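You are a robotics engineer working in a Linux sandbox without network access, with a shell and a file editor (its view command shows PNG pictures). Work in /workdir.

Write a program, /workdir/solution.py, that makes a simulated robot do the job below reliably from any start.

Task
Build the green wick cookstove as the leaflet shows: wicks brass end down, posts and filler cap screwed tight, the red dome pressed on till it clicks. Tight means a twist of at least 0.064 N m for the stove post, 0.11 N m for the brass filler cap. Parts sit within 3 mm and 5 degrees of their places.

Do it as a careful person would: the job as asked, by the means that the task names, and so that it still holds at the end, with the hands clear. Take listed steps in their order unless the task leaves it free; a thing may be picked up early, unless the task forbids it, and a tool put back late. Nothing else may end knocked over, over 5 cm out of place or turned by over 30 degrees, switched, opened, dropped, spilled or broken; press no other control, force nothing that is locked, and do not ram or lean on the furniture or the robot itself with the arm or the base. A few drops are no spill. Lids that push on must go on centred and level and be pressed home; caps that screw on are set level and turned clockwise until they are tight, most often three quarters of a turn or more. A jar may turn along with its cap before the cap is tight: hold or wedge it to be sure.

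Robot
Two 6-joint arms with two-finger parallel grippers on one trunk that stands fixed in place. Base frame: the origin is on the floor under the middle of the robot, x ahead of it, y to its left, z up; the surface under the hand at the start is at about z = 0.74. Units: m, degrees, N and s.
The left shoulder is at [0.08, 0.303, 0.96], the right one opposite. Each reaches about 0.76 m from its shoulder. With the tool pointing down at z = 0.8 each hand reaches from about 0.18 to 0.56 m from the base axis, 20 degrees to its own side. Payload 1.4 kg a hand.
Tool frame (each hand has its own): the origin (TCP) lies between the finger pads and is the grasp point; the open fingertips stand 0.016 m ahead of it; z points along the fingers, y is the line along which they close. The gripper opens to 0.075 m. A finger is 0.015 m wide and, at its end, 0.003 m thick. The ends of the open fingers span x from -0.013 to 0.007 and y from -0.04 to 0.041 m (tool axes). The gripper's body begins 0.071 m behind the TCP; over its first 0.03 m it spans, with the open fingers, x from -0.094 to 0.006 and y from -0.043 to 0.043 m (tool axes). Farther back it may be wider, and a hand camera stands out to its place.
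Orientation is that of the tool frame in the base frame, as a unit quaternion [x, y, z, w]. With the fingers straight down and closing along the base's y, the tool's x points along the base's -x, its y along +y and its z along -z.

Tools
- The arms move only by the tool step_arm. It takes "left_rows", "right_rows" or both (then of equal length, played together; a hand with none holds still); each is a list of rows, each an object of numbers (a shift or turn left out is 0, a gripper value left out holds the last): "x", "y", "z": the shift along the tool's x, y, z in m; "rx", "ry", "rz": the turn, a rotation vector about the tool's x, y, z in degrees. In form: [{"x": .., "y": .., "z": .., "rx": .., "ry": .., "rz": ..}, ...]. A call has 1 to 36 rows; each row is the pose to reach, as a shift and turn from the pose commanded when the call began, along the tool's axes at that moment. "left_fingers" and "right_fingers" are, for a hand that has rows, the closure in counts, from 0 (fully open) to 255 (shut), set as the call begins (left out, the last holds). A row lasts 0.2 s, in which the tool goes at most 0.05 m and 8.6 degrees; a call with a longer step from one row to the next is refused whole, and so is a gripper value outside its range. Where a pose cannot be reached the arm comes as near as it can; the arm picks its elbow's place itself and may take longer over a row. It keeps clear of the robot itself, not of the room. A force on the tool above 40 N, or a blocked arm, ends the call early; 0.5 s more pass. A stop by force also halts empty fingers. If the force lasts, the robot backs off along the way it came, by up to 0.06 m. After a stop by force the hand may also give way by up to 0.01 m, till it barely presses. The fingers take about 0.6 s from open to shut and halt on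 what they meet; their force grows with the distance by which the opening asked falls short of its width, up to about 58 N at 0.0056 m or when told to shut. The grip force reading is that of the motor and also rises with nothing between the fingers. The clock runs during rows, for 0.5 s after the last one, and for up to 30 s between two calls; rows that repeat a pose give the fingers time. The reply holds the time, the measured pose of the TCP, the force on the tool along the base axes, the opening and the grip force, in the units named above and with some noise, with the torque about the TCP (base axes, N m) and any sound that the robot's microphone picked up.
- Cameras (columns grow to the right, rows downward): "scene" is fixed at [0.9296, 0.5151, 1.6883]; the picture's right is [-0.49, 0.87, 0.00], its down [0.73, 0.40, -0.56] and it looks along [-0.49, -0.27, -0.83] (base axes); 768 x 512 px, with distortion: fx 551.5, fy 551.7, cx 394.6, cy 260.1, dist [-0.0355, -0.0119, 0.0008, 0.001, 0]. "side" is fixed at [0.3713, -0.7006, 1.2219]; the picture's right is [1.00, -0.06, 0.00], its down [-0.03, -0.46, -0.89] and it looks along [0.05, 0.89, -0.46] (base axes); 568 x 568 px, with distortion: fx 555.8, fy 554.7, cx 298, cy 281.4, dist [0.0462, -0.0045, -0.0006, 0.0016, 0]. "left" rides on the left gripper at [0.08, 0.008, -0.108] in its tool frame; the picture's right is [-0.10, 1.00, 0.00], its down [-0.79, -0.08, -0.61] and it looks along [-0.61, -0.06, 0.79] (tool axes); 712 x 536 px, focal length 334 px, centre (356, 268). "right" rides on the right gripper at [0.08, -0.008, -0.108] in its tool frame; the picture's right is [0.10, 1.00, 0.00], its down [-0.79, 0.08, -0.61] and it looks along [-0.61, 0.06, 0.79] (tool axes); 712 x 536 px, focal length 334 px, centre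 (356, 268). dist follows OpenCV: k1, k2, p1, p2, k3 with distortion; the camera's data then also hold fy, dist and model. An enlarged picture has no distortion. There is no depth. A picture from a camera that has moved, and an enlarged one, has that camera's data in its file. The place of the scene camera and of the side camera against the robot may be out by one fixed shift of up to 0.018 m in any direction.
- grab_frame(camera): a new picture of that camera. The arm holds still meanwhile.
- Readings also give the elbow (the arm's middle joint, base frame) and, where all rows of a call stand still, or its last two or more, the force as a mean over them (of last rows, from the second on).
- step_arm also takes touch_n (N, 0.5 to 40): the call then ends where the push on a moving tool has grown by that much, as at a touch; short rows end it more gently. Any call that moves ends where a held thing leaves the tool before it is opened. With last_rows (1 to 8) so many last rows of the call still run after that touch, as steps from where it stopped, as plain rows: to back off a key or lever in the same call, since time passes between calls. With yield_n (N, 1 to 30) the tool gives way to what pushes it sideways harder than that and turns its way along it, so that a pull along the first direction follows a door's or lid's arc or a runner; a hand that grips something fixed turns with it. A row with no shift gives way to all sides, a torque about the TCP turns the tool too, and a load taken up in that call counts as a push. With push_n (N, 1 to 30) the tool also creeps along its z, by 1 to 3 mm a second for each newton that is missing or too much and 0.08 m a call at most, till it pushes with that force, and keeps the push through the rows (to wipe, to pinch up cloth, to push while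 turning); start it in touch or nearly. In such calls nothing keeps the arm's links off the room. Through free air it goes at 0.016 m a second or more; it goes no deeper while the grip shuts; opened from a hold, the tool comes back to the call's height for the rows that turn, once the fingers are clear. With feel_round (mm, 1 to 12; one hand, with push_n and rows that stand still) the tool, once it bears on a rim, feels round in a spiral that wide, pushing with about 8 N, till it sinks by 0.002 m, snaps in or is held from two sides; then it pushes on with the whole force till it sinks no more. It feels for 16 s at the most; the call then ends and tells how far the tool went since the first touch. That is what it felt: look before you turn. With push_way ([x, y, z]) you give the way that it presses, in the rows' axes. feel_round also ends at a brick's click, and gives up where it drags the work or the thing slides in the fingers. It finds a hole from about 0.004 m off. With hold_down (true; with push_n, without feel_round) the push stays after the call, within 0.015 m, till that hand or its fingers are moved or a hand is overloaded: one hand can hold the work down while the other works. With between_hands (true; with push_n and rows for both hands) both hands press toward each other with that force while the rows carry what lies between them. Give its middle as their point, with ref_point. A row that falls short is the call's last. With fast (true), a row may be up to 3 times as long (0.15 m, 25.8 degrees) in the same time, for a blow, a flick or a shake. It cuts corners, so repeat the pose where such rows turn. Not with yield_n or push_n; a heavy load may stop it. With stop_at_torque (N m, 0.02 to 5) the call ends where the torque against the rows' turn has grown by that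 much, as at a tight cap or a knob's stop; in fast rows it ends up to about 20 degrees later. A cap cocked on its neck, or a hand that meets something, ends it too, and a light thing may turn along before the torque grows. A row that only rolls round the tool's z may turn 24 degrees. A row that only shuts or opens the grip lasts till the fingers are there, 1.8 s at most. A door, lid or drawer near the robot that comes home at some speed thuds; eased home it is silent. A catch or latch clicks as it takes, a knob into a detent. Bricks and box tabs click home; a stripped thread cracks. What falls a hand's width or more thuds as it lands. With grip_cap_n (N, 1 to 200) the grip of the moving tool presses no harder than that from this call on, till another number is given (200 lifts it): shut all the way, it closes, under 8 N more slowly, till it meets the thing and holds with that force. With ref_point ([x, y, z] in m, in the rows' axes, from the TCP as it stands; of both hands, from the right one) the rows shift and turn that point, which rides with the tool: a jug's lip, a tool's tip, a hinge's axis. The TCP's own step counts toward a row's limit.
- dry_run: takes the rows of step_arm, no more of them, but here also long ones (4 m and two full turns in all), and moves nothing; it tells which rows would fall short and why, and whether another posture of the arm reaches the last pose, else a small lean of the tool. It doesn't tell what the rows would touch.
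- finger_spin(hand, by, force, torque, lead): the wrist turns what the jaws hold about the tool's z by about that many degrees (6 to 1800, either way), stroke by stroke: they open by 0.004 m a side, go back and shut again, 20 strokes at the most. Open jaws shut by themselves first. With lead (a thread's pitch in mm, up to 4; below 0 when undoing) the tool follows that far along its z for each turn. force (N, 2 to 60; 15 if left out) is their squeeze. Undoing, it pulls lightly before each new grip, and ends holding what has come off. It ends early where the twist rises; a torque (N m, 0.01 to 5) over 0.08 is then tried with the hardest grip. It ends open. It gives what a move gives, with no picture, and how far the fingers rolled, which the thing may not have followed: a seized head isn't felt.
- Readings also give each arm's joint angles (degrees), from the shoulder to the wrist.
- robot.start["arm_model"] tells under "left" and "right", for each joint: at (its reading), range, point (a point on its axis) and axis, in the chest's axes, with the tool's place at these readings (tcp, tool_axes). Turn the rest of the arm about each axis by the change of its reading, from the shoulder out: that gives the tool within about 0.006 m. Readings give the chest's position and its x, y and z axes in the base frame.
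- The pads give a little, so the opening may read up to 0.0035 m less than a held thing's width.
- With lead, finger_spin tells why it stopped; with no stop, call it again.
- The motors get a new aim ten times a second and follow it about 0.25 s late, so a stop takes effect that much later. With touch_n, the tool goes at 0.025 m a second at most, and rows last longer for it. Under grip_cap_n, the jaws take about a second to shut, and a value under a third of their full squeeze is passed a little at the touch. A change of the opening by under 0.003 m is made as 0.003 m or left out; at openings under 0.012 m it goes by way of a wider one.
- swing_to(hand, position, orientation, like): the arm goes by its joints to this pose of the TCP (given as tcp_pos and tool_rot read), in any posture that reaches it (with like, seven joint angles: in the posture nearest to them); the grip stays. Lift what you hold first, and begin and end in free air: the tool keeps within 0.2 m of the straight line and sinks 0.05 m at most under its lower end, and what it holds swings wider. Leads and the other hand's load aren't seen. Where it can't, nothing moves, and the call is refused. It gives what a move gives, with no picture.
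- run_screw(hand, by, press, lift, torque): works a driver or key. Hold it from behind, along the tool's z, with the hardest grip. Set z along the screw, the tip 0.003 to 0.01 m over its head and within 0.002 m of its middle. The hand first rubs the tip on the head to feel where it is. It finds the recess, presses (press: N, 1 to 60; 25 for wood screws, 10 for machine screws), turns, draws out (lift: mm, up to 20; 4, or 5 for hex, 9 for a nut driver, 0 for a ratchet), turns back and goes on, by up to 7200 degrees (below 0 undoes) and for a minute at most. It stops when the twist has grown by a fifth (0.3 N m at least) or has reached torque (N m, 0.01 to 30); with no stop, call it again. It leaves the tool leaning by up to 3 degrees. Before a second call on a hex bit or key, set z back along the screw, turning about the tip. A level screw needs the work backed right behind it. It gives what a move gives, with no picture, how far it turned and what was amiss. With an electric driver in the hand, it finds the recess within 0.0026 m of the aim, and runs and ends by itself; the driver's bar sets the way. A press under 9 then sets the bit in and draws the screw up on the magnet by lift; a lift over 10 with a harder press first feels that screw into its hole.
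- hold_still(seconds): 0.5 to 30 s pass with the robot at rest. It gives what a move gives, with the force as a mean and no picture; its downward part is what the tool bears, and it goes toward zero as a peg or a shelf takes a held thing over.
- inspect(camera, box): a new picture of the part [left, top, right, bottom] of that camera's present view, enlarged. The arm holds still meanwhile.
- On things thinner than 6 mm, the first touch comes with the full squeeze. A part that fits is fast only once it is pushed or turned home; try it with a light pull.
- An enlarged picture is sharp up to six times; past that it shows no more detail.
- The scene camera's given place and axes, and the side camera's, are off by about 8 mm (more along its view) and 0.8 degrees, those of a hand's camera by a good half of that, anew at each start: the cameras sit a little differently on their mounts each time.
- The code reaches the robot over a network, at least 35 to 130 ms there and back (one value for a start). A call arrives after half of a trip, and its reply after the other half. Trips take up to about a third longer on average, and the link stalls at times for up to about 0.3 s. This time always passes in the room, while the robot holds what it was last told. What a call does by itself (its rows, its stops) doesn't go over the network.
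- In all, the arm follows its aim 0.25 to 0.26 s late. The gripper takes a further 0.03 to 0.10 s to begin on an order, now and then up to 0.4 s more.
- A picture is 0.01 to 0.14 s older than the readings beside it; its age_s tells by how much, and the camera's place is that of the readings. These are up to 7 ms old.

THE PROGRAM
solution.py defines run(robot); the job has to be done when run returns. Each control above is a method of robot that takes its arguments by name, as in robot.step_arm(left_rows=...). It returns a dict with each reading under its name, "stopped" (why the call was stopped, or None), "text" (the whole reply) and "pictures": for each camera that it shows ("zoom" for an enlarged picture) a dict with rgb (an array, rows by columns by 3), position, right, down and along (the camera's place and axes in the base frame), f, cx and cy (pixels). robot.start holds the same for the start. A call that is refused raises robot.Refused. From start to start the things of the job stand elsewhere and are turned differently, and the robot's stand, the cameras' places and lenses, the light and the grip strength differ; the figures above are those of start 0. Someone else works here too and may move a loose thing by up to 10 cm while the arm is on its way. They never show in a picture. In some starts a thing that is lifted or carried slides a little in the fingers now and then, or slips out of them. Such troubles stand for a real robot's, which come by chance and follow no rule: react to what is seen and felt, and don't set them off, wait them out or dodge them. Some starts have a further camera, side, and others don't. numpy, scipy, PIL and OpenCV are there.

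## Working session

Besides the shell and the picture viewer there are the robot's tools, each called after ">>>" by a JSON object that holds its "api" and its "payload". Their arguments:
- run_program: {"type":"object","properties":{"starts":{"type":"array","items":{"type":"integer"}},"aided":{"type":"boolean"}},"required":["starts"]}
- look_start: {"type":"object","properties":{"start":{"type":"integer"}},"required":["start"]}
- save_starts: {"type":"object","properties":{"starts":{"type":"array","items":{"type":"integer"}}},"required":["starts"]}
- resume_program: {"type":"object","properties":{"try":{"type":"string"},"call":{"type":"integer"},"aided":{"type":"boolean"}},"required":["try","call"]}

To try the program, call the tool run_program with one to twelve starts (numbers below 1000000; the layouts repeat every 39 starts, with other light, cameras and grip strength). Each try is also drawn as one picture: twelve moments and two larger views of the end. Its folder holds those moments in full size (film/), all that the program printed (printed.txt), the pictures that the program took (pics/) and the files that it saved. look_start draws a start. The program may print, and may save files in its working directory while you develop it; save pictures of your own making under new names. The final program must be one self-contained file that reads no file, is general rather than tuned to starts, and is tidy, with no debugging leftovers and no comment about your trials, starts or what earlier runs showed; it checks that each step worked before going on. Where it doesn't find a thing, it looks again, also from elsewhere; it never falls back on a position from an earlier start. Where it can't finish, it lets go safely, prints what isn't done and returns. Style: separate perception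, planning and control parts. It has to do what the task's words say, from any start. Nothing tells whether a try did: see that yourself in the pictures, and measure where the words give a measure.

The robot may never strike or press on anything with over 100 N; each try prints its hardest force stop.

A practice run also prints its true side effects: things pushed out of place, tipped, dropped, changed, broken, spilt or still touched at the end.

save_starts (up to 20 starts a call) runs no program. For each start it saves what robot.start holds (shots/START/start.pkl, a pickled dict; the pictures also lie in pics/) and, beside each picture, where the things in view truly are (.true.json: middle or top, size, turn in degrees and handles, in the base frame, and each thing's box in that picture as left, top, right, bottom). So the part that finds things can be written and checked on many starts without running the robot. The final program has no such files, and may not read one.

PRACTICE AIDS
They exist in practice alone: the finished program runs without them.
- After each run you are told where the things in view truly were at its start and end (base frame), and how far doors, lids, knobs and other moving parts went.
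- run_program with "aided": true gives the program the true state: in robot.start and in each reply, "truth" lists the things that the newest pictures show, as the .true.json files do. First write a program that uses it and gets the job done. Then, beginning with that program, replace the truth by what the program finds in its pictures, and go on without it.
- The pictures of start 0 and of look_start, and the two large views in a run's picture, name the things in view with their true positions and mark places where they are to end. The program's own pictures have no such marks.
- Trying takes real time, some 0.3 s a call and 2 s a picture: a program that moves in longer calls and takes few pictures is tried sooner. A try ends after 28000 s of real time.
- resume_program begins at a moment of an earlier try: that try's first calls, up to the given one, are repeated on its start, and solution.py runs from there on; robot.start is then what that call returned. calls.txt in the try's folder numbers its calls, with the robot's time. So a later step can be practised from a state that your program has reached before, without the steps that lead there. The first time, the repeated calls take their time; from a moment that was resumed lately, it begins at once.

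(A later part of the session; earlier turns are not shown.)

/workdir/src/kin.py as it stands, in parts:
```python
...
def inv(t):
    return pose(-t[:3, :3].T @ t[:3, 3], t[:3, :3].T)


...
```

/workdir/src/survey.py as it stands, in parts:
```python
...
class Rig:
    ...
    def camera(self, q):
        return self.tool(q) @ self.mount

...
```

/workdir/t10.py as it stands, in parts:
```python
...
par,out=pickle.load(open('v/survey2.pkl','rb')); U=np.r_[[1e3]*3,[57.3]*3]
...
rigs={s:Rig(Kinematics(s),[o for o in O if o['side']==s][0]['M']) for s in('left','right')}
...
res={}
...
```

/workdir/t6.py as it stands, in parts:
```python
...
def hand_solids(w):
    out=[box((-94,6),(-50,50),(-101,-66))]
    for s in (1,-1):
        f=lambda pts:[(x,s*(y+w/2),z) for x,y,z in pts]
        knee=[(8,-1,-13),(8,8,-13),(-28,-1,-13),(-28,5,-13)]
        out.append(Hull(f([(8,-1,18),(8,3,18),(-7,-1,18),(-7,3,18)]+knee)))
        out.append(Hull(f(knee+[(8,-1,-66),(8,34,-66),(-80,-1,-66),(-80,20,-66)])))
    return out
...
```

```bash
cd /workdir; cat src/kin.py src/shapes.py
```

```text
import numpy as np
from scipy.spatial.transform import Rotation

UP = np.array([0.0, 0.0, 1.0])


def unit(v):
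    v = np.asarray(v, float)
    return v / np.linalg.norm(v)


def rot(vector):
    """Rotation matrix of a rotation vector in radians."""
    x, y, z = vector
    angle = np.sqrt(x * x + y * y + z * z)
    k = np.array([[0.0, -z, y], [z, 0.0, -x], [-y, x, 0.0]])
    if angle < 1e-9:
        return np.eye(3) + k
    return np.eye(3) + np.sin(angle) / angle * k + (1 - np.cos(angle)) / angle ** 2 * (k @ k)


def rotvec(matrix):
    return Rotation.from_matrix(matrix).as_rotvec()


def rot_z(degrees):
    return rot([0, 0, np.radians(degrees)])


def pose(position=(0, 0, 0), axes=None):
    t = np.eye(4)
    t[:3, 3] = position
    if axes is not None:
        t[:3, :3] = axes
    return t


def inv(t):
    return pose(-t[:3, :3].T @ t[:3, 3], t[:3, :3].T)


def apply(t, points):
    return np.asarray(points, float) @ t[:3, :3].T + t[:3, 3]


def wrap(degrees):
    return (degrees + 180.0) % 360.0 - 180.0


def tool_axes(heading, lean):
    """Jaws level, fingers leaning from straight down toward the compass heading (degrees)."""
    s, c = np.sin(np.radians(lean)), np.cos(np.radians(lean))
    return rot_z(heading) @ np.array([[-c, 0, s], [0, 1, 0], [-s, 0, -c]])


class Kinematics:
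    """One arm. Angles in degrees: swing, shoulder, elbow, wrist pitch, wrist yaw, roll."""
    UPPER, FORE, FORE_SIDE, WRIST, HAND, CRANK, SHOULDER = 0.264, 0.245, 0.06, 0.074, 0.1663, 0.044, 0.02
    LOW = np.array([-148.0, -88.0, 2.0, -88.0, -88.0, -118.0])
    HIGH = np.array([148.0, 118.0, 175.0, 88.0, 88.0, 118.0])

    def __init__(self, side):
        self.sign = 1.0 if side == 'left' else -1.0
        self.base = np.array([0.06, 0.3 * self.sign, 0.96])

    def from_readings(self, a):
        return np.array([-self.sign * a[0], a[1], a[3], a[4], self.sign * (a[5] - 90.0), self.sign * a[6]])

    def frames(self, q):
        """Points and axes of the six joints, and the tool's pose."""
        q = np.radians(q)
        r = rot([0, 0, q[0]])
        points, axes = [self.base], [UP]
        p = self.base + r @ [self.SHOULDER, 0, 0]
        for angle, link in ((q[1], (0, 0, self.UPPER)), (q[2], (-self.FORE_SIDE, 0, self.FORE)), (q[3], (0, 0, self.WRIST))):
            points.append(p)
            axes.append(r[:, 1])
            r = r @ rot([0, angle, 0])
            p = p + r @ link
        points.append(p)
        axes.append(-r[:, 0])
        r = r @ rot([-q[4], 0, 0])
        points.append(p)
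        axes.append(-r[:, 2])
        r = r @ rot([0, 0, -q[5]])
        return np.array(points), np.array(axes), pose(p + r @ [self.CRANK, 0, self.HAND], r)

    def forward(self, q):
        return self.frames(q)[2]

    def inverse(self, t):
        """Joint angles for a tool pose, and the slack left in the arm's stretch (m, below 0: out of reach)."""
        r = t[:3, :3]
        w = t[:3, 3] - r @ [self.CRANK, 0, self.HAND] - self.base
        swing = np.arctan2(w[1], w[0])
        r = rot([0, 0, -swing]) @ r
        yaw = np.arcsin(np.clip(r[1, 2], -1, 1))
        pitch = np.arctan2(r[0, 2], r[2, 2]) % (2 * np.pi)
        rest = (rot([0, pitch, 0]) @ rot([-yaw, 0, 0])).T @ r
        roll = -np.arctan2(rest[1, 0], rest[0, 0])
        out = np.hypot(w[0], w[1]) - self.SHOULDER - self.WRIST * np.sin(pitch)
        high = w[2] - self.WRIST * np.cos(pitch)
        fore, span = np.hypot(self.FORE, self.FORE_SIDE), np.hypot(out, high)
        bend = np.arccos(np.clip((span ** 2 - self.UPPER ** 2 - fore ** 2) / (2 * self.UPPER * fore), -1, 1))
        shoulder = np.arctan2(out, high) - np.arctan2(fore * np.sin(bend), self.UPPER + fore * np.cos(bend))
        elbow = bend + np.arctan2(self.FORE_SIDE, self.FORE)
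        return np.degrees([swing, shoulder, elbow, pitch - shoulder - elbow, yaw, roll]), self.UPPER + fore - span

    def reaches(self, t, slack=0.008, margin=3.0):
        q, left = self.inverse(t)
        return left >= slack and bool(np.all(q >= self.LOW + margin) and np.all(q <= self.HIGH - margin))
from kin import *
from scipy.spatial import ConvexHull

MM = 1e-3

# How the colour (r, g, b) steps when going from outside a thing's outline into it.
ANY, DARK, GREEN, WHITE, BRASS, RED = ((0, 0, 0), (-1, -1, -1), (-1, 1, 0), (0, 0, 1), (1, 0.3, -1.3), (1, -1, 0))


class Edges:
    """Points on edges, with the edge's direction, the way out of the thing, a weight and a colour step."""
    FIELDS = ('point', 'along', 'out', 'weight', 'step')

    def __init__(self, point, along, out, weight, step):
        n = len(point)
        self.point = np.reshape(point, (n, 3))
        self.along, self.out, self.step = (np.broadcast_to(np.asarray(v, float), (n, 3)) for v in (along, out, step))
        self.weight = np.broadcast_to(np.asarray(weight, float), (n,))

    def __getitem__(self, keep):
        return Edges(*(getattr(self, f)[keep] for f in self.FIELDS))

    def __len__(self):
        return len(self.point)

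    def moved(self, t):
        r = t[:3, :3].T
        return Edges(apply(t, self.point), self.along @ r, self.out @ r, self.weight, self.step)

    @classmethod
    def join(cls, many):
        many = list(many) or [Edges(np.zeros((0, 3)), UP, UP, 0, ANY)]
        return cls(*(np.concatenate([getattr(e, f) for e in many]) for f in cls.FIELDS))


def line_edges(a, b, out, weight, step, gap):
    n = int(np.linalg.norm(b - a) / gap)
    share = ((np.arange(n) + 0.5) / max(n, 1))[:, None]
    return Edges(a + share * (b - a), unit(b - a), out, weight, step)


class Lathe:
    """A solid turned about an upright axis. The profile holds (radius, height, weight of that edge) in mm and
    runs with the solid on its left. A weight below 0 counts only where the edge is part of the outline."""

    def __init__(self, profile, step=ANY, at=(0, 0), sides=1.0, solid=True):
        profile = np.array(profile, float)
        self.rz, self.weight = profile[:, :2] * MM, profile[:, 2]
        self.at, self.step, self.sides, self.solid = np.array([at[0], at[1], 0.0]) * MM, np.array(step, float), sides, solid
        run = np.diff(self.rz, axis=0)
        self.normal = np.c_[run[:, 1], -run[:, 0]] / np.linalg.norm(run, axis=1)[:, None]
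        self.level = np.sum(self.normal * self.rz[:-1], axis=1)

    def edges(self, eye, gap):
        e = eye - self.at
        found = []
        for i, ((r, z), weight) in enumerate(zip(self.rz, self.weight)):
            if weight == 0 or r == 0:
                continue
            n = int(np.clip(2 * np.pi * r / gap, 10, 160))
            a = (np.arange(n) + 0.5) * 2 * np.pi / n
            radial = np.c_[np.cos(a), np.sin(a), np.zeros(n)]
            pair = [(i - 1) % len(self.normal), i % len(self.normal)]
            facing = [self.normal[k, 0] * (radial @ e) + self.normal[k, 1] * e[2] > self.level[k] for k in pair]
            outline = facing[0] != facing[1]
            out = self.normal[pair].sum(axis=0)
            ring = Edges(self.at + r * radial + z * UP, radial[:, [1, 0, 2]] * [-1, 1, 0], out[0] * radial + out[1] * UP,
                         abs(weight), outline[:, None] * self.step)
            found.append(ring[outline | (facing[0] & (weight > 0))])
        for k, (nr, nz) in enumerate(self.normal):
            cosine = (self.level[k] - nz * e[2]) / (nr * np.hypot(e[0], e[1]) + 1e-12)
            if self.sides and nr > 0.5 and abs(cosine) < 1:
                for a in np.arctan2(e[1], e[0]) + np.arccos(cosine) * np.array([-1, 1]):
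                    radial = np.array([np.cos(a), np.sin(a), 0.0])
                    ends = [self.at + r * radial + z * UP for r, z in self.rz[k:k + 2]]
                    found.append(line_edges(*ends, nr * radial + nz * UP, self.sides, self.step, gap))
        return found

    def hides(self, eye, points):
        hidden = np.zeros(len(points), bool)
        if not self.solid:
            return hidden
        p = points - self.at
        d = eye - points
        d = d / np.linalg.norm(d, axis=1)[:, None]
        aa, bb, cc = d[:, 0] ** 2 + d[:, 1] ** 2, p[:, 0] * d[:, 0] + p[:, 1] * d[:, 1], p[:, 0] ** 2 + p[:, 1] ** 2
        near = np.flatnonzero(cc - np.minimum(bb, 0) ** 2 / (aa + 1e-12) < (self.rz[:, 0].max() + 1e-6) ** 2)
        if len(near) == 0:
            return hidden
        aa, bb, cc, pz, dz = (v[near, None] for v in (aa, bb, cc, p[:, 2], d[:, 2]))
        nr, nz = self.normal.T
        k0, k1 = self.level - nz * pz, nz * dz
        a, b, c = nr ** 2 * aa - k1 ** 2, nr ** 2 * bb + k0 * k1, nr ** 2 * cc - k0 ** 2
        spread = np.where(nr == 0, 0.0, b * b - a * c)
        run = np.diff(self.rz, axis=0)
        for sign in (-1, 1):
            t = (-b + sign * np.sqrt(np.abs(spread))) / (a + 1e-18)
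            dr, dh = np.sqrt(np.abs(aa * t * t + 2 * bb * t + cc)) - self.rz[:-1, 0], pz + t * dz - self.rz[:-1, 1]
            share = (dr * run[:, 0] + dh * run[:, 1]) / np.sum(run ** 2, axis=1)
            hit = (spread >= 0) & (t > 0.7 * MM) & (share >= 0) & (share <= 1) & (np.abs(dr * nr + dh * nz) < 1e-5)
            hidden[near] |= hit.any(axis=1)
        return hidden


class Spot(Lathe):
    """A flat round patch, such as the mouth of a hole, whose colour steps all round."""

    def __init__(self, radius, height, step, at=(0, 0), weight=1.0):
        super().__init__([(radius, height - 0.1, 0), (radius, height, weight), (0, height, 0)], step, at, 0, False)

    def edges(self, eye, gap):
        return [Edges(e.point, e.along, (e.point - self.at) * [1, 1, 0], e.weight, self.step) for e in super().edges(eye, gap)]


class Hull:
    """A convex solid given by its corners in mm."""

    def __init__(self, corners, step=ANY, weight=1.0, crease=0.0):
        self.corners = np.array(corners, float) * MM
        self.step, self.weight, self.crease = np.array(step, float), weight, crease
        hull = ConvexHull(self.corners)
        self.planes = hull.equations
        self.lines = [(np.intersect1d(hull.simplices[i], hull.simplices[k]), i, k)
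                      for i, around in enumerate(hull.neighbors) for k in around
                      if i < k and self.planes[i, :3] @ self.planes[k, :3] < 0.9999]

    def edges(self, eye, gap):
        facing = self.planes[:, :3] @ eye + self.planes[:, 3] > 0
        found = []
        for ends, i, k in self.lines:
            outline = facing[i] != facing[k]
            weight = self.weight if outline else self.crease * facing[i]
            if weight:
                found.append(line_edges(*self.corners[ends], self.planes[i, :3] + self.planes[k, :3], weight, self.step * outline, gap))
        return found

    def hides(self, eye, points):
        d = eye - points
        rate = d / np.linalg.norm(d, axis=1)[:, None] @ self.planes[:, :3].T
        t = -(points @ self.planes[:, :3].T + self.planes[:, 3]) / np.where(rate == 0, 1e-12, rate)
        enter, leave = np.where(rate < 0, t, 0).max(axis=1), np.where(rate >= 0, t, np.inf).min(axis=1)
        return (leave > enter + 0.7 * MM) & (enter < np.linalg.norm(d, axis=1))


class Wire:
    """A chain of straight outline edges (corners in mm) that hides nothing."""

    def __init__(self, corners, out, step):
        self.corners, self.out, self.step = np.array(corners, float) * MM, np.array(out, float), step

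    def edges(self, eye, gap):
        return [line_edges(a, b, self.out, 1.0, self.step, gap / 2) for a, b in zip(self.corners, self.corners[1:])]

    def hides(self, eye, points):
        return np.zeros(len(points), bool)


def box(x, y, z, turn=0.0, **style):
    return Hull([rot_z(turn) @ [a, b, c] for a in x for b in y for c in z], **style)


def polar(radius, degrees):
    return radius * np.array([np.cos(np.radians(degrees)), np.sin(np.radians(degrees))])


def hidden_by(bodies, eye, points):
    """Which points lie behind any of the bodies, each given as (solids, pose)."""
    hidden = np.zeros(len(points), bool)
    for solids, t in bodies:
        back = inv(t)
        e, p = apply(back, eye), apply(back, points)
        for solid in solids:
            hidden |= solid.hides(e, p)
    return hidden
```

```bash
cd /workdir; cat src/vision.py src/survey.py
```

```text
from shapes import *
import cv2


class Picture:
    """A picture without distortion, and the camera's place as the robot gave it."""

    def __init__(self, data):
        rgb = np.asarray(data['rgb'])
        self.f, self.centre = data['f'], np.array([data['cx'], data['cy']], float)
        if 'dist' in data:
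            k = np.array([[self.f, 0, data['cx'] - 0.5], [0, data.get('fy', self.f), data['cy'] - 0.5], [0, 0, 1]])
            square = k.copy()
            square[1, 1] = self.f
            rgb = cv2.undistort(rgb, k, np.array(data['dist'], float), None, square)
        self.rgb = rgb
        self.size = np.array(rgb.shape[1::-1])
        self.smooth = cv2.GaussianBlur(rgb.astype(np.float32), (0, 0), 0.6)
        u, _, v = np.linalg.svd(np.array([data['right'], data['down'], data['along']]).T)
        self.given = pose(data['position'], u @ v)

    def pixels(self, points):
        """Where points, given in the camera's axes, show."""
        return points[..., :2] / np.maximum(points[..., 2:], 1e-3) * self.f + self.centre

    def rays(self, pixels):
        xy = (np.asarray(pixels, float) - self.centre) / self.f
        return np.concatenate([xy, np.ones(xy.shape[:-1] + (1,))], axis=-1)

    def inside(self, pixels, margin=3):
        return np.all((pixels > margin) & (pixels < self.size - margin), axis=-1)

    def sample(self, pixels, image=None):
        image = self.smooth if image is None else image
        flat = (pixels - 0.5).astype(np.float32).reshape(-1, 2)
        padded = np.concatenate([flat, np.zeros((-len(flat) % 512 + 512, 2), np.float32)]).reshape(-1, 512, 2)
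        values = cv2.remap(image, padded, None, cv2.INTER_LINEAR, borderMode=cv2.BORDER_REPLICATE)
        return values.reshape((-1,) + image.shape[2:])[:len(flat)].reshape(pixels.shape[:-1] + image.shape[2:])

    def normals(self, edges):
        """The edges' normals in the picture, pointing out of the thing."""
        at = self.pixels(edges.point)
        along, out = (self.pixels(edges.point + 1e-4 * v) - at for v in (edges.along, edges.out))
        normal = along[:, ::-1] * [1, -1] / (np.linalg.norm(along, axis=1)[:, None] + 1e-12)
        return normal * np.where(np.sum(normal * out, axis=1) < 0, -1, 1)[:, None]

    def contrast(self, edges, reach):
        """How strongly the picture steps at each whole pixel along each edge's normal."""
        at, normal = self.pixels(edges.point), self.normals(edges)
        spots = at[:, None] + np.arange(-reach - 2, reach + 3)[None, :, None] * normal[:, None]
        along = (normal[:, ::-1] * [1, -1])[:, None]
        colour = sum(self.sample(spots + k * along) for k in (-1.2, 0, 1.2)) / 3
        inward = (colour[:, :-2] - colour[:, 2:]) / 2
        grey = inward.mean(axis=2, keepdims=True)
        size = np.sqrt(np.sum(grey ** 2 + 4 * (inward - grey) ** 2, axis=2) / 3)
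        wrong_way = np.sum(inward * edges.step[:, None], axis=2) < 0
        return size * np.where(wrong_way, 0.25, 1.0) * self.inside(spots[:, 1:-1], 2)


def visible_edges(picture, solids, t, others=(), gap=6.0):
    """The edges of a thing at pose t (camera's axes) that nothing hides, in the camera's axes."""
    eye = inv(t)[:3, 3]
    edges = Edges.join(e for s in solids for e in s.edges(eye, gap * np.linalg.norm(eye) / picture.f)).moved(t)
    edges = edges[(edges.point[:, 2] > 0.02) & picture.inside(picture.pixels(edges.point))]
    return edges[~hidden_by([(solids, t)] + list(others), np.zeros(3), edges.point)]


def nudge(t, step):
    """The pose shifted and turned along its own axes."""
    return t @ pose(step[:3], rot(step[3:]))


def offset(a, b):
    """The step that nudges pose a to pose b."""
    d = inv(a) @ b
    return np.r_[d[:3, 3], rotvec(d[:3, :3])]


def spread(shift, turn):
    """Covariance of a pose from standard deviations in mm and degrees."""
    return np.diag(np.r_[np.broadcast_to(shift, 3) * MM, np.radians(np.broadcast_to(turn, 3))] ** 2)


def carry(t):
    """Matrix that turns a step of the frame t into the same step of the frame that t is given in."""
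    r, (x, y, z) = t[:3, :3], t[:3, 3]
    return np.block([[r, np.array([[0, -z, y], [z, 0, -x], [-y, x, 0]]) @ r], [np.zeros((3, 3)), r]])


def edge_rates(picture, edges, normal, t):
    """How many pixels each edge point moves along its normal for each unit of a step of the pose t."""
    p = edges.point
    push = np.c_[normal, -np.sum(normal * p[:, :2], axis=1) / p[:, 2]] * (picture.f / p[:, 2:])
    return np.c_[push @ t[:3, :3], np.cross(p - t[:3, 3], push) @ t[:3, :3]]


def edge_candidates(picture, edges, reach, count=4):
    """The offsets of the strongest steps along each normal, and how much each is to be believed."""
    c = picture.contrast(edges, reach)
    before, mid, after = c[:, :-2], c[:, 1:-1], c[:, 2:]
    peak = np.where((mid >= before) & (mid > after) & (mid > 1.5), mid, 0)
    best = np.argsort(-peak, axis=1)[:, :count]
    place = np.arange(-reach, reach + 1) + 0.5 * (before - after) / np.minimum(before - 2 * mid + after, -1e-6)
    strength = np.take_along_axis(peak, best, 1)
    return np.where(strength > 0, np.take_along_axis(place, best, 1), 0), strength ** 2 / (strength ** 2 + 5.0 ** 2)


class Fit:
    """A thing's pose in the camera's axes, what the picture alone tells of it, and how well the edges agree."""

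    def __init__(self, t, information, score, count):
        self.pose, self.information, self.score, self.count = t, information, score, count


def refine(picture, solids, start, covariance, others=(), blur=(4.0, 2.5, 1.5, 1.0, 0.7), prior=None):
    """Pulls a model's edges onto the picture's, trusting ever nearer edges only."""
    t, prior = start, start if prior is None else prior
    belief = np.linalg.inv(covariance)
    information, score, count = np.zeros((6, 6)), 0.0, 0
    for width in blur:
        edges = visible_edges(picture, solids, t, others)
        count = len(edges)
        if count < 8:
            return Fit(start, np.zeros((6, 6)), 0.0, count)
        place, trust = edge_candidates(picture, edges, int(np.ceil(2.5 * width)) + 1)
        rates = edge_rates(picture, edges, picture.normals(edges), t)
        share = edges.weight / (0.8 * width) ** 2 * min(1.0, 120.0 / count)
        step, away = np.zeros(6), offset(prior, t)
        for _ in range(6):
            miss = place - (rates @ step)[:, None]
            near = trust * np.exp(-0.5 * (miss / width) ** 2)
            pull = near / (near.sum(axis=1, keepdims=True) + 0.15) * share[:, None]
            information = rates.T @ (rates * pull.sum(axis=1)[:, None])
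            step = np.linalg.solve(information + belief, rates.T @ np.sum(pull * place, axis=1) - belief @ away)
        score = np.average((trust * np.exp(-0.5 * (miss / 1.2) ** 2)).max(axis=1), weights=edges.weight)
        t = nudge(t, step)
    return Fit(t, information, score, count)


def slide(picture, solids, t, reach, others=(), keep=3):
    """The poses, swung about the camera by up to reach pixels, at which the model's edges lie best on the picture's."""
    edges = visible_edges(picture, solids, t, others)
    if len(edges) < 8:
        return []
    edges = edges[::len(edges) // 250 + 1]
    stride = max(1.5, reach / 24)
    c = picture.contrast(edges, int(1.5 * reach) + 2) if reach < 8 else None
    grid = np.arange(-reach, reach + 0.1, stride)
    shifts = np.stack(np.meshgrid(grid, grid), axis=-1)
    soft = cv2.GaussianBlur(picture.smooth, (0, 0), 0.7 * stride)
    at, normal = picture.pixels(edges.point), picture.normals(edges)
    spots = at + shifts[:, :, None]
    inward = picture.sample(spots - stride * normal, soft) - picture.sample(spots + stride * normal, soft)
    grey = inward.mean(axis=-1, keepdims=True)
    size = np.sqrt(np.sum(grey ** 2 + 4 * (inward - grey) ** 2, axis=-1) / 3)
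    size *= np.where(np.sum(inward * edges.step, axis=-1) < 0, 0.2, 1.0) * picture.inside(spots)
    total = (size / (size + 15) @ edges.weight).astype(np.float32)
    peaks = np.argwhere(total == cv2.dilate(total, np.ones((5, 5))))
    peaks = peaks[np.argsort(-total[tuple(peaks.T)])[:keep]]
    middle = at.mean(axis=0)
    return [pose(axes=rot(np.cross(unit(picture.rays(middle)), unit(picture.rays(middle + shifts[tuple(p)]))))) @ t for p in peaks]
from vision import *

PLAY = np.radians([0.08, 0.04, 0.04, 0.08, 0.08, 0.12])


class Rig:
    """What is known of one arm: how far its joints read wrong, and where its camera sits on the tool."""

    def __init__(self, kin, mount):
        self.kin, self.given_mount, self.mount, self.zeros = kin, mount, mount, np.zeros(6)
        self.mount_sightings = []

    def tool(self, q):
        return self.kin.forward(q + np.degrees(self.zeros))

    def camera(self, q):
        return self.tool(q) @ self.mount

    def rates(self, q, place):
        """How a thing's pose in the camera changes with the joints' zeros and with the mount."""
        points, axes, tool = self.kin.frames(q + np.degrees(self.zeros))
        twists = np.c_[np.cross(points, axes), axes].T
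        return -np.c_[carry(inv(place)) @ twists, carry(inv(place) @ tool @ self.mount)]


class Stand:
    """A thing's pose for as long as it stands still."""

    def __init__(self, guess, covariance):
        self.guess, self.belief = guess, np.linalg.inv(covariance)
        self.pose, self.covariance = guess, covariance


class Survey:
    """Adjusts the arms' errors and the things' poses to all that the hand cameras have seen."""
    RIG_BELIEF = np.diag(np.r_[np.radians([0.6, 0.6, 0.6, 2.5, 2.5, 2.5]), [4.5 * MM] * 3, np.radians([0.4] * 3)] ** -2.0)

    def __init__(self, rigs):
        self.rigs, self.sightings = list(rigs), []
        self.slot = {rig: slice(12 * i, 12 * i + 12) for i, rig in enumerate(self.rigs)}
        self.covariance = np.kron(np.eye(len(self.rigs)), np.linalg.inv(self.RIG_BELIEF))

    def add(self, rig, q, stand, fit):
        self.sightings.append((rig, q, stand, fit))
        self.adjust()

    def expect(self, rig, q, stand):
        """The pose in which the camera should see a thing, and its covariance."""
        rates = rig.rates(q, stand.pose)
        full = np.zeros((6, len(self.covariance)))
        full[:, self.slot[rig]] = rates
        if stand in self.slot:
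            full[:, self.slot[stand]] = np.eye(6)
        covariance = full @ self.covariance @ full.T + self.wobble(rates) + (0 if stand in self.slot else stand.covariance)
        return inv(rig.camera(q)) @ stand.pose, covariance

    @staticmethod
    def wobble(rates):
        return (rates[:, :6] * PLAY ** 2) @ rates[:, :6].T + spread(0.3, 0.05)

    def adjust(self, rounds=2):
        stands = list(dict.fromkeys(s[2] for s in self.sightings))
        first = 12 * len(self.rigs)
        self.slot = {**{r: self.slot[r] for r in self.rigs}, **{s: slice(first + 6 * i, first + 6 * i + 6) for i, s in enumerate(stands)}}
        size = first + 6 * len(stands)
        for turn in range(rounds + 2 * (len(self.sightings) < 8)):
            normal, pull = np.zeros((size, size)), np.zeros(size)

            def weigh(slots, rates, miss, information):
                index = np.r_[tuple(slots)]
                normal[np.ix_(index, index)] += rates.T @ information @ rates
                pull[index] -= rates.T @ information @ miss

            for rig in self.rigs:
                weigh([self.slot[rig]], np.eye(12), np.r_[rig.zeros, offset(rig.given_mount, rig.mount)], self.RIG_BELIEF)
                for fit in rig.mount_sightings:
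                    information = fit.information @ np.linalg.inv(np.eye(6) + spread(0.4, 0.5) @ fit.information)
                    weigh([self.slot[rig]], np.c_[np.zeros((6, 6)), -carry(rig.mount)], offset(fit.pose, inv(rig.mount)), information)
            for stand in stands:
                weigh([self.slot[stand]], np.eye(6), offset(stand.guess, stand.pose), stand.belief)
            for rig, q, stand, fit in self.sightings:
                rates = rig.rates(q, stand.pose)
                miss = offset(fit.pose, inv(rig.camera(q)) @ stand.pose)
                information = fit.information @ np.linalg.inv(np.eye(6) + self.wobble(rates) @ fit.information)
                doubt = 1 + (miss @ information @ miss) / 30 * (turn > 0 or fit is not self.sightings[-1][3])
                weigh([self.slot[rig], self.slot[stand]], np.c_[rates, np.eye(6)], miss, information / doubt)
            self.covariance = np.linalg.inv(normal)
            step = self.covariance @ pull
            for rig in self.rigs:
                rig.zeros, rig.mount = rig.zeros + step[self.slot[rig]][:6], nudge(rig.mount, step[self.slot[rig]][6:])
            for stand in stands:
                stand.pose, stand.covariance = nudge(stand.pose, step[self.slot[stand]]), self.covariance[self.slot[stand], self.slot[stand]]
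```

```bash
cd /workdir; cat dv.py shapefit.py t7.py t6.py t5.py t10.py; cat src/devrec.py src/exp_base.py src/exp2.py mont.py
```

```text
import sys; sys.path.insert(0,'/workdir/src')
import json,glob,pickle,cv2,numpy as np
from PIL import Image
from kin import *
np.set_printoptions(precision=4,suppress=True,linewidth=200)
def loadpic(f):
    d=json.load(open(f.replace('.png','.json'))); d['rgb']=np.array(Image.open(f).convert('RGB')); return d
def campose(d):
    A=np.array([d['right'],d['down'],d['along']]).T; u,_,v=np.linalg.svd(A); return pose(d['position'],u@v)
def proj(d,T,P):
    c=apply(inv(T),P); return c[...,:2]/c[...,2:]*d['f']+[d['cx'],d['cy']]
def holes(rgb):
    g=rgb.astype(np.float32); v=g.max(2)
    brass=((g[...,0]-g[...,2])>0.5*g[...,0])&(g[...,0]>70)
    n,lab,st,ce=cv2.connectedComponentsWithStats((v<50).astype(np.uint8))
    out=[]
    for i in range(1,n):
        if 15<st[i,4]<3000:
            m=(lab==i).astype(np.uint8); ring=cv2.dilate(m,np.ones((5,5)))>cv2.dilate(m,np.ones((3,3)))
            if brass[ring].mean()>0.4: out.append((*ce[i],st[i,4]))
    return np.array(out)
def views(run):
    """(tag, side, q, picture) of each full hand picture of a survey"""
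    log=pickle.load(open(run+'/log.pkl','rb')); out=[]
    files={}
    for f in glob.glob(run+'/pics/*.json'):
        d=json.load(open(f)); files[(tuple(d['position']),tuple(d['along']),d['f'],d['cx'],d['age_s'])]=f.replace('.json','.png')
    tag=None
    for name,kw,r,p in log:
        if name=='note':
            if kw=='view': tag=r
            continue
        if 'left_tcp_pos' in r: last=r
        for c,d in p.items():
            f=files.get((tuple(d['position']),tuple(d['along']),d['f'],d['cx'],d['age_s']))
            out.append(dict(tag=tag,cam=kw.get('camera'),kind=c,r=last,file=f,d=d))
    return out
from vision import *
def draw(pic,items,scale=1,rgb=None):
    im=cv2.resize(pic.rgb if rgb is None else rgb,None,fx=scale,fy=scale,interpolation=cv2.INTER_CUBIC)
    cols=[(255,0,255),(0,255,255),(255,255,0),(255,0,0)]
    for k,e in enumerate(items):
        for u in pic.pixels(e.point)*scale:
            im[min(int(u[1]),im.shape[0]-1),min(int(u[0]),im.shape[1]-1)]=cols[k%4]
            if scale>1: cv2.circle(im,(int(u[0]),int(u[1])),1,cols[k%4],-1)
    return im
from mont import mont
from dv import *
from scipy.spatial import cKDTree
def shapefit(fn,par,free,V,widths=(2.5,1.5,1,1,.7,.7),others=None,sd=3.0,posecov=None,quiet=False):
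    """V: list of [picture, pose]; par: dict in mm"""
    par=dict(par); p0=dict(par); n=len(free); V0=[v[1].copy() for v in V]
    for width in widths:
        base=fn(par); alt=[fn({**par,k:par[k]+.15}) for k in free]
        H=np.eye(n)/sd**2; g=np.array([(p0[k]-par[k])/sd**2 for k in free]); back=[]; sc=[]
        for vi,v in enumerate(V):
            pic,t=v[:2]; oth=v[2] if len(v)>2 else ()
            e=visible_edges(pic,base,t,oth,gap=4)
            if len(e)<20: back.append(None); continue
            u=pic.pixels(e.point); nn=pic.normals(e); w_=width*max(1,pic.f/334)**.5
            place,trust=edge_candidates(pic,e,int(2.5*w_)+2)
            near=trust*np.exp(-.5*(place/w_)**2); pull=near/(near.sum(1,keepdims=True)+.15)*e.weight[:,None]/w_**2
            sc.append((trust*np.exp(-.5*(place/1.2)**2)).max(1).mean())
            w=pull.sum(1); b=(pull*place).sum(1)
            A=edge_rates(pic,e,nn,t); B=np.zeros((len(e),n)); eye=inv(t)[:3,3]
            for j,m in enumerate(alt):
                e2=Edges.join(x for s in m for x in s.edges(eye,4*np.linalg.norm(eye)/pic.f)).moved(t)
                dd,i=cKDTree(np.c_[e2.point,e2.along*2e-3]).query(np.c_[e.point,e.along*2e-3])
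                dv_=e2.point[i]-e.point; dv_-=np.sum(dv_*e.along,1)[:,None]*e.along
                B[:,j]=np.sum((pic.pixels(e.point+dv_)-u)*nn,1)/.15*(np.linalg.norm(dv_,axis=1)<.0004)
            bel=np.linalg.inv(spread(20,5) if posecov is None else posecov)
            Haa=A.T@(A*w[:,None])+bel; Hab=A.T@(B*w[:,None]); ga=A.T@b-bel@offset(V0[vi],t)
            S=np.linalg.solve(Haa,np.c_[Hab,ga]); H+=B.T@(B*w[:,None])-Hab.T@S[:,:n]; g+=B.T@b-Hab.T@S[:,n]; back.append(S)
        x=np.linalg.solve(H,g)
        for k,dx in zip(free,x): par[k]+=dx
        for v,S in zip(V,back):
            if S is not None: v[1]=nudge(v[1],S[:,n]-S[:,:n]@x)
    if not quiet: print('score',np.round(np.mean(sc),3),{k:(round(float(par[k]),2),round(float(s),2)) for k,s in zip(free,np.sqrt(np.diag(np.linalg.inv(H))))})
    return par
from shapefit import *
from t6 import hand_solids
def tank(p):
    p=type('P',(),p)
    s=[Lathe([(0,0,0),(p.foot,0,-.3),(p.lip,p.lip0,-.5),(p.lip,p.lip1,-.5),(p.body,p.lip2,0),(p.body,p.sh0,-1),(p.r1,p.sh1,-1),(p.r2,p.sh2,-1),(0,p.sh2,0)],GREEN),
       Lathe([(0,p.t0,0),(p.rim,p.t0,1),(p.rim,p.t1,1),(p.rin,p.t1,1),(p.rin,p.fl,.5),(p.boss,p.fl,.3),(p.boss,p.b1,.3),(p.btop,p.b2,1),(0,p.b2,0)]),
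       Lathe([(0,56,0),(42,56,0),(42,p.t0,0),(0,p.t0,0)],sides=0)]
    for k in range(8):
        at=polar(p.ring,22.5+45*k)
        s+=[Lathe([(0,p.fl,0),(p.tube,p.fl,.7),(p.tube,p.tt,1),(0,p.tt,0)],BRASS,at),Spot(p.hole,p.tt,DARK,at)]
    for a in (-30,90,210): s.append(Lathe([(0,p.s0,0),(p.stud,p.s0,1),(p.stud,p.s2-1,-1),(p.stud-1,p.s2,-1),(0,p.s2,0)],WHITE,polar(p.sr,a)))
    s.append(Lathe([(0,p.s0,0),(p.peg,p.s0,1),(p.peg,p.p2-1,-1),(p.peg-1,p.p2,-1),(0,p.p2,0)],WHITE,polar(p.pr,30)))
    s+=[Lathe([(0,p.s0,0),(p.neck,p.s0,.5),(p.neck,p.n2-.7,-1),(p.neck-.7,p.n2,-1),(0,p.n2,0)],BRASS,(0,-p.nr)),Spot(p.nin,p.n2,(-1,0,1),(0,-p.nr))]
    return s
if __name__=='__main__':
    par,out=pickle.load(open('v/survey.pkl','rb')); H=hand_solids(75)
    par.update(s0=56,pr=93,lip=114,lip1=5,lip2=7,sh2=56)
    V=[[Picture(loadpic(o['file'])),o['pose'],[(H,inv(o['M']))]] for o in out[::3]]
    for i in (0,3,5,14,20,30):
        st=pickle.load(open(f'shots/{i}/start.pkl','rb'))
    V+=[[v[0],v[1]] for v in pickle.load(open('v/tankfit.pkl','rb'))[1] if v[0].f>400]
    free='lip foot lip0 lip1 body sh0 r1 sh1 r2 t0 rim t1 rin fl boss b1 btop tube tt hole s0 stud s2 sr peg p2 pr neck n2 nr nin'.split()
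    par=shapefit(tank,par,free,V,widths=(1.5,1,1,.7,.7))
    pickle.dump(par,open('v/tankpar.pkl','wb'))
    mont([draw(v[0],[visible_edges(v[0],tank(par),v[1],v[2],gap=3)],2)[:560,200:1200] for v in [V[i] for i in (8,10,15,30)]],'v/a.png',2,900,506)
from shapefit import *
from t2 import tank
def hand_solids(w):
    out=[box((-94,6),(-50,50),(-101,-66))]
    for s in (1,-1):
        f=lambda pts:[(x,s*(y+w/2),z) for x,y,z in pts]
        knee=[(8,-1,-13),(8,8,-13),(-28,-1,-13),(-28,5,-13)]
        out.append(Hull(f([(8,-1,18),(8,3,18),(-7,-1,18),(-7,3,18)]+knee)))
        out.append(Hull(f(knee+[(8,-1,-66),(8,34,-66),(-80,-1,-66),(-80,20,-66)])))
    return out
if __name__=='__main__':
  par,_=pickle.load(open('v/tankfit.pkl','rb'))
  par.update(stud=2.5,s1=66,stop=1.7,s2=67,peg=6,p1=64,ptop=5,p2=65,r2=100,sh2=57,lip1=6,body=112,n1=66,n2=67,ntop=9.3,neck=10)
  S=tank(par); H=hand_solids(75)
  runs={'runs/005_start0':(.509,.112,-79),'runs/006_start14':(.653,.199,93),'runs/006_start20':(.547,.013,-10)}
  out=[]; import time
  for run,tk in runs.items():
    st=pickle.load(open('shots/%s/start.pkl'%run.split('start')[1],'rb'))
    for side in ('left','right'):
      K=Kinematics(side); M=inv(K.forward(K.from_readings(st['arm_model'][side]['at'])))@campose(st['pictures'][side])
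      V=[v for v in views(run) if v['tag'] and v['tag'][0]=='tank' and v['kind']==side]; sc=[]; t0=time.time()
      for v in V:
        p=Picture(loadpic(v['file'])); t=inv(p.given)@pose([tk[0],tk[1],.74],rot_z(tk[2])); oth=[(H,inv(M))]
        c=[refine(p,S,s,spread(15,4),oth,blur=(6,4,3,2,1.5,1,.7)) for s in slide(p,S,t,45,oth,keep=2)]
        f=max(c,key=lambda f:f.score); sc.append(round(f.score,2))
        out.append(dict(run=run,side=side,tk=tk,M=M,file=v['file'],q=K.inverse(p.given@inv(M))[0],pose=f.pose,score=f.score,info=f.information,r=v['r']))
      print(run,side,np.array(sc),(time.time()-t0)/len(V))
  pickle.dump((par,out),open('v/survey.pkl','wb'))
from shapefit import *
def hand(p,w=75):
    p=type('P',(),p); out=[]
    for s in (1,-1):
        f=lambda pts:[(x,s*(y+w/2),z) for x,y,z in pts]
        out.append(Wire(f([(p.x0,p.t0,p.z0-1),(p.x0,p.t1,p.z1),(p.x0,p.t2,-35)]),(0,s,0),DARK))
        out.append(Wire(f([(p.x0-1,0,p.z0),(p.x1,0,p.z0),(p.x2,0,p.z2),(p.x3,p.g,-25)]),(0,-s,0),DARK))
        out.append(Wire(f([(p.x0,0.2,p.zt),(p.x0,2,p.zt)]),(0,0,1),DARK))
    return out
V=pickle.load(open('v/handV.pkl','rb'))
par=dict(x0=7,z0=16,zt=16,t0=2.8,x1=-5,z1=-8,t1=7.5,x2=-14,z2=6,g=0,t2=21,x3=-42)
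import shapefit as sf
for it in range(3):
    W=[[v[0],v[1]] for v in V]
    par=shapefit(hand,par,['zt','t0','x1','z1','t1','x2','t2','x3'],W,widths=(2,1.5,1,.7,.7),posecov=spread(3,.2))
    for v,w in zip(V,W):
        v[1]=refine(v[0],hand(par),w[1],spread(5,.4),prior=v[3],blur=(1.5,1,.7,.7)).pose
    E=np.array([offset(v[3],v[1]) for v in V]); C=np.array([inv(v[1])[:3,3]-inv(v[3])[:3,3] for v in V])
    print('tcp shift mean',E.mean(0)[:3]*1e3,np.degrees(E.mean(0)[3:]),'sd',E.std(0)[:3]*1e3,np.degrees(E.std(0)[3:]),'cam',C.mean(0)*1e3,C.std(0)*1e3)
print(par)
mont([draw(v[0],[visible_edges(v[0],hand(par),v[1],gap=3)],3)[600:1000,500:1700] for v in V[::20]],'v/a.png',2,900,300)
from t4 import mount
M=mount('left')
L=views('runs/004_start0'); t=V[0][1]
for v in L[-7:-1]:
    p=Picture(loadpic(v['file'])); w=v['r']['left_grip_width']*1000
    if w>15:
        f=refine(p,hand(par,w),t,spread(5,.4),prior=inv(M)); print(w,f.score,offset(inv(M),f.pose)*[1e3,1e3,1e3,57,57,57])
from shapefit import *
from survey import *
from t6 import hand_solids
par,out=pickle.load(open('v/survey2.pkl','rb')); U=np.r_[[1e3]*3,[57.3]*3]
O=[o for o in out if o['run']=='runs/005_start0']
rigs={s:Rig(Kinematics(s),[o for o in O if o['side']==s][0]['M']) for s in('left','right')}
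sv=Survey(rigs.values()); st=Stand(pose([.509,.112,.74],rot_z(-79)),spread([.5,.5,.3],[.01,.01,.5]))
for o in O:
    e,c=sv.expect(rigs[o['side']],o['q'],st)
    if O.index(o) in (0,1,2,3,5,8,22,23,24,26): print((offset(e,o['pose'])*U).round(2),(np.sqrt(np.diag(c))*U).round(2))
    sv.add(rigs[o['side']],o['q'],st,Fit(o['pose'],o['info'],1,1))
for r in rigs.values(): print(np.degrees(r.zeros),r.mount[:3,3]-r.given_mount[:3,3])
res={}
for v in views('runs/005_start0'):
    if v['tag'] and v['tag'][0] not in('tank','gripper'):
        rig=rigs[v['cam']]; p=Picture(loadpic(v['file'])); q=rig.kin.inverse(p.given@inv(rig.given_mount))[0]
        res.setdefault(v['tag'][0],[]).append((p,rig.camera(q),[(hand_solids(75),inv(rig.mount))]))
for o in O:
    rig=rigs[o['side']]; res.setdefault('tank',[]).append((Picture(loadpic(o['file'])),rig.camera(o['q']),[(hand_solids(75),inv(rig.mount))]))
pickle.dump(res,open('v/partviews.pkl','wb'))
xs=np.arange(.25,.78,.0005); ys=np.arange(-.32,.25,.0005); X,Y=np.meshgrid(xs,ys); ims=[]
for p,C,h in sum(res.values(),[]):
    P=apply(inv(C),np.stack([X,Y,0*X+.743],-1)); u=p.pixels(P); im=p.sample(u); im[~(p.inside(u)&(P[...,2]>0)&(P[...,1]/P[...,2]<-.12))]=np.nan; ims.append(im.astype(np.float16))
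im=np.nan_to_num(np.nanmedian(np.array(ims,np.float32),0)).astype(np.uint8)
for g in np.arange(.3,.8,.1): cv2.putText(im,'%.1f'%g,(int((g-.25)/.0005),15),0,.5,(255,0,0))
Image.fromarray(im[::-1]).resize((795,855)).save('v/a.png')
import pickle as _pickle, time as _time, traceback as _tb


class Recorder:
    """Development only: logs every call."""
    def __init__(self, robot):
        self._r = robot
        self.start = robot.start
        self.Refused = robot.Refused
        self.log = []
        self.npic = 0

    def __getattr__(self, name):
        f = getattr(self._r, name)
        def call(**kw):
            r = f(**kw)
            self.log.append((name, kw, {k: v for k, v in r.items() if k != 'pictures'},
                             {c: {k: v for k, v in p.items() if k != 'rgb'} for c, p in r.get('pictures', {}).items()}))
            return r
        return call

    def note(self, tag, data):
        self.log.append(('note', tag, data, None))

    def save(self):
        with open('log.pkl', 'wb') as f:
            _pickle.dump(self.log, f)
class Arm0:
    def __init__(self, robot, side):
        self.robot, self.side, self.kin = robot, side, Kinematics(side)
        self.take(robot.start)
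        self.cmd = self.read.copy()
    def take(self, r):
        self.r = r
        self.q = self.kin.from_readings(r[self.side + '_joint angles'])
        self.read = pose(r[self.side + '_tcp_pos'], Rotation.from_quat(r[self.side + '_tool_rot']).as_matrix())
    def go(self, target, step=0.04, turn=7.0, hold=0, fingers=None, **kw):
        d = inv(self.cmd) @ target
        v = np.degrees(rotvec(d[:3, :3]))
        n = int(max(1, np.ceil(np.linalg.norm(d[:3, 3]) / step), np.ceil(np.linalg.norm(v) / turn)))
        rows = [dict(zip(('x', 'y', 'z', 'rx', 'ry', 'rz'), map(float, np.r_[d[:3, 3], v] * min(1, (i + 1) / n)))) for i in range(n + hold)]
        kw[self.side + '_rows'] = rows
        if fingers is not None: kw[self.side + '_fingers'] = fingers
        r = self.robot.step_arm(**kw)
        self.take(r)
        self.cmd = target.copy()
        return r
    def err(self, t):
        return np.round((self.read[:3, 3] - t[:3, 3]) * 1000, 1), np.round(np.degrees(rotvec(self.read[:3, :3] @ t[:3, :3].T)), 2)
    def az(self, p):
        d = np.asarray(p) - self.kin.base
        return np.degrees(np.arctan2(d[1], d[0]))
CAM = np.array([0.08, 0.0, -0.108])
def look_pose(target, heading, lean, dist, up=18):
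    ax = tool_axes(heading, lean)
    a = np.radians(37.6 - up)
    ray = ax @ [-np.sin(a), 0, np.cos(a)]
    return pose(np.asarray(target) - dist * ray - ax @ CAM, ax)

def zoom_at(robot, arm, p, size):
    r = robot.grab_frame(camera=arm.side); d = r['pictures'][arm.side]
    v = np.asarray(p) - d['position']; z = v @ d['along']
    u = np.array([v @ d['right'], v @ d['down']]) / z * d['f'] + [d['cx'], d['cy']]
    h = max(45, size * d['f'] / z); w = h * 1.328
    u = np.clip(u, [w, h], [712 - w, 536 - h])
    if h < 250: robot.inspect(camera=arm.side, box=[int(u[0] - w), int(u[1] - h), int(u[0] + w), int(u[1] + h)])

def run(robot):
    robot = Recorder(robot)
    try:
        L, R = Arm0(robot, 'left'), Arm0(robot, 'right')
        th = {}
        for t in robot.start['truth']: th.setdefault(t['name'], []).append(np.array(t['centre']))
        tank = th['green stove tank'][0] + [0, 0, .05]
        rng = np.random.default_rng(1)
        parkR = pose([0.12, -0.62, 1.1], tool_axes(-80, 10)); parkL = pose([0.2, 0.6, 1.1], tool_axes(65, 10))
        for A, B, park, n in ((L, R, parkR, 22), (R, L, parkL, 12)):
            t = B.cmd.copy(); t[2, 3] = 1.06; B.go(t)
            if B is R: B.go(pose([0.33, -0.38, 1.08], tool_axes(-20, 10)))
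            B.go(park)
            if A is R: A.go(pose([0.33, -0.38, 1.08], tool_axes(-20, 10)))
            k = 0
            for i in range(3000):
                t = look_pose(tank, A.az(tank) + rng.uniform(-90, 90), rng.uniform(-5, 55), rng.uniform(.17, .36), rng.uniform(14, 26))
                if not A.kin.reaches(t, 0.003) or t[2, 3] < (0.90 if A is L else .95) or apply(t, CAM)[2] < (.93 if A is L else .96): continue
                if A is L and t[1, 3] < -0.03: continue
                r = A.go(t, hold=1); robot.note('view', ('tank', A.side, t))
                robot.grab_frame(camera=A.side)
                k += 1
                if k >= n: break
            t = A.cmd.copy(); t[2, 3] = max(t[2, 3], 1.0); A.go(t)
            names = ['stove wick', 'inner burner sleeve', 'outer burner sleeve', 'green heat shield', 'flame spreader'] if A is L else ['stove post', 'black pot ring']
            if SURVEY:
              for nm in names:
                p = np.mean(th[nm], 0); size = {'stove wick': .07, 'black pot ring': .11, 'stove post': .09, 'green heat shield': .085, 'outer burner sleeve': .07}.get(nm, .05)
                k = 0
                for i in range(3000):
                    t = look_pose(p, A.az(p) + rng.uniform(-60, 60), rng.uniform(0, 45), rng.uniform(.2, .36), rng.uniform(14, 26))
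                    if not A.kin.reaches(t, 0.003) or t[2, 3] < (0.90 if A is L else .94) or apply(t, CAM)[2] < .95: continue
                    r = A.go(t, hold=1); robot.note('view', (nm, A.side, t))
                    zoom_at(robot, A, p, size)
                    k += 1
                    if k >= 3: break
              if A is L:
                for hd, f in ((0, 0), (0, 255), (-60, 0)):
                    t = pose([0.40, 0.0, 1.02], tool_axes(hd, 27 if hd == 0 else 0))
                    A.go(t, hold=3, fingers=f); robot.note('view', ('gripper', A.side, t))
                    robot.inspect(camera='side', box=[130, 0, 430, 300])
                    robot.inspect(camera='left', box=[216, 160, 496, 370])
    finally:
        robot.save()
import sys
from PIL import Image, ImageDraw
def mont(files,out,cols=3,w=712,h=536):
    W=Image.new('RGB',(w*cols,h*((len(files)+cols-1)//cols)))
    for j,f in enumerate(files):
        im=Image.open(f).convert('RGB') if isinstance(f,str) else Image.fromarray(f)
        s=min(w/im.width,h/im.height); im=im.resize((int(im.width*s),int(im.height*s)),Image.LANCZOS)
        if isinstance(f,str): ImageDraw.Draw(im).text((3,3),f.split('/')[-1],fill=(255,255,0))
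        W.paste(im,(j%cols*w,j//cols*h))
    W.save(out)
if __name__=='__main__':
    mont(sys.argv[5:],sys.argv[1],int(sys.argv[2]),int(sys.argv[3]),int(sys.argv[4]))
```

View /workdir/start0/pics/000_scene.png

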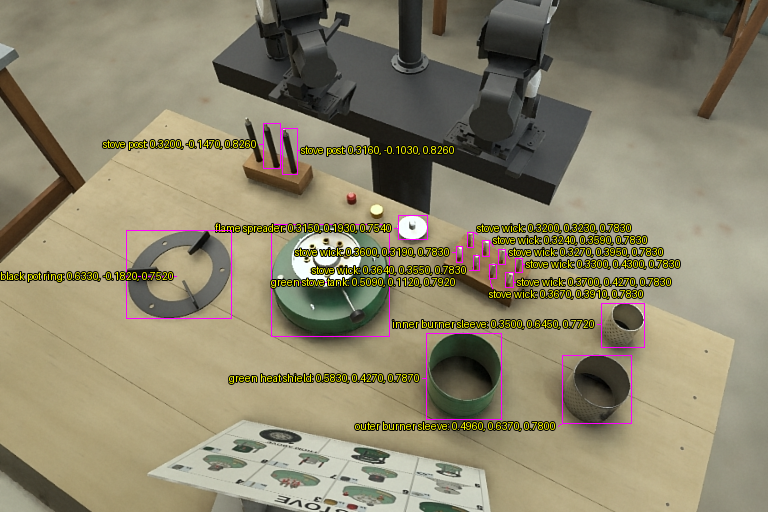

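```bash
cd /workdir; python - <<'E'
s=open('t10.py').read()
s=s[:s.index("for o in O:\n    rig=rigs")]
s=s.replace("res.setdefault(v['tag'][0],[]).append((p,rig.camera(q),[(hand_solids(75),inv(rig.mount))]))","res.setdefault(v['tag'][0],[]).append((v['file'],rig.camera(q),rig.mount))")
s+="""
for o in O:
    rig=rigs[o['side']]; res.setdefault('tank',[]).append((o['file'],rig.camera(o['q']),rig.mount))
pickle.dump(res,open('v/partviews.pkl','wb'))
print({k:[x[0][-16:] for x in v] for k,v in res.items() if k!='tank'})
print({k:round(float(v),2) for k,v in par.items()})
"""
open('t10.py','w').write(s)
E
time python t10.py
```

```text
[-15.46  -6.26  -3.04  -1.53   1.01   3.96] [21.51 24.14  9.39  2.75  2.51  2.59]
[ 0.26  0.33 -1.52 -0.1  -0.07  0.21] [1.93 2.23 1.2  0.29 0.2  0.26]
[-0.37  1.76  1.54  0.14  0.11 -0.17] [2.07 1.81 0.86 0.24 0.27 0.22]
[ 3.2  -0.84 -0.17 -0.18  0.06  0.3 ] [2.95 2.15 1.19 0.32 0.37 0.19]
[ 1.19  0.85  1.57 -0.22  0.3  -0.07] [1.33 1.42 0.61 0.17 0.19 0.17]
[ 0.2  -0.36  0.28  0.01 -0.04 -0.22] [1.05 1.02 0.57 0.13 0.12 0.17]
[-9.59 -0.77  5.53  1.39  0.87 -0.85] [17.81 17.56 11.02  2.57  2.65  2.6 ]
[-0.01 -0.23  2.1   0.11  0.01 -0.17] [2.03 2.01 1.47 0.22 0.3  0.21]
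[-2.46 -1.29 -0.81  0.02  0.04  0.12] [1.38 1.3  0.97 0.17 0.17 0.19]
[-1.43 -0.3   0.47  0.18  0.06  0.19] [1.23 1.16 0.86 0.17 0.14 0.17]
[ 0.0343 -0.0381  0.1447 -1.0172 -1.3597 -3.6545] [-0.006  -0.0008  0.0023]
[-0.7354  0.628  -0.5492  1.0942  0.5619  1.2178] [-0.0037 -0.0037  0.0008]
{'stove wick': ['ics/060_left.png', 'ics/061_zoom.png', 'ics/063_left.png', 'ics/064_zoom.png', 'ics/067_left.png', 'ics/068_zoom.png'], 'inner burner sleeve': ['ics/070_left.png', 'ics/071_zoom.png', 'ics/074_left.png', 'ics/075_zoom.png', 'ics/077_left.png', 'ics/078_zoom.png'], 'outer burner sleeve': ['ics/080_left.png', 'ics/081_zoom.png', 'ics/084_left.png', 'ics/085_zoom.png', 'ics/087_left.png', 'ics/088_zoom.png'], 'green heat shield': ['ics/090_left.png', 'ics/091_zoom.png', 'ics/093_left.png', 'ics/094_zoom.png', 'ics/097_left.png', 'ics/098_zoom.png'], 'flame spreader': ['ics/100_left.png', 'ics/101_zoom.png', 'ics/103_left.png', 'ics/104_zoom.png', 'ics/107_left.png', 'ics/108_zoom.png'], 'stove post': ['cs/152_right.png', 'ics/153_zoom.png', 'cs/155_right.png', 'ics/156_zoom.png', 'cs/159_right.png', 'ics/160_zoom.png'], 'black pot ring': ['cs/162_right.png', 'ics/163_zoom.png', 'cs/165_right.png', 'ics/166_zoom.png', 'cs/168_right.png', 'ics/169_zoom.png']}
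{'foot': 112.07, 'lip0': 6.79, 'lip1': 9.42, 'lip2': 7.63, 'body': 112.2, 'sh0': 47.59, 'r1': 108.56, 'sh1': 54.68, 'r2': 99.35, 'sh2': 56.31, 't0': 91.42, 'rim': 64.0, 't1': 100.88, 'rin': 60.69, 'fl': 94.99, 'boss': 25.78, 'b1': 98.73, 'btop': 21.82, 'b2': 104.0, 'ring': 36.76, 'tube': 5.96, 'tt': 100.87, 'hole': 3.9, 'stud': 2.43, 's1': 66.25, 'stop': 1.69, 's2': 66.95, 'sr': 87.88, 'peg': 5.83, 'p1': 64.26, 'ptop': 4.97, 'p2': 64.31, 'px': 80.1, 'py': 46.15, 'neck': 10.19, 'n1': 66.25, 'ntop': 9.24, 'n2': 67.18, 'nr': 92.49, 'nin': 8.19, 's0': 55.32, 'pr': 92.47, 'lip': 114.1}
real	0m2.106s
user	0m1.822s
sys	0m0.155s
```

```bash
cd /workdir; P=runs/005_start0/pics; python mont.py v/a.png 3 620 467 $P/061_zoom.png $P/064_zoom.png $P/101_zoom.png $P/104_zoom.png $P/108_zoom.png $P/153_zoom.png $P/156_zoom.png $P/163_zoom.png $P/169_zoom.png; cat runs/005_start0/printed.txt | head; ls runs/005_start0
```

```text
calls.txt
film
film.png
log.pkl
pics
printed.txt
solution.py
```

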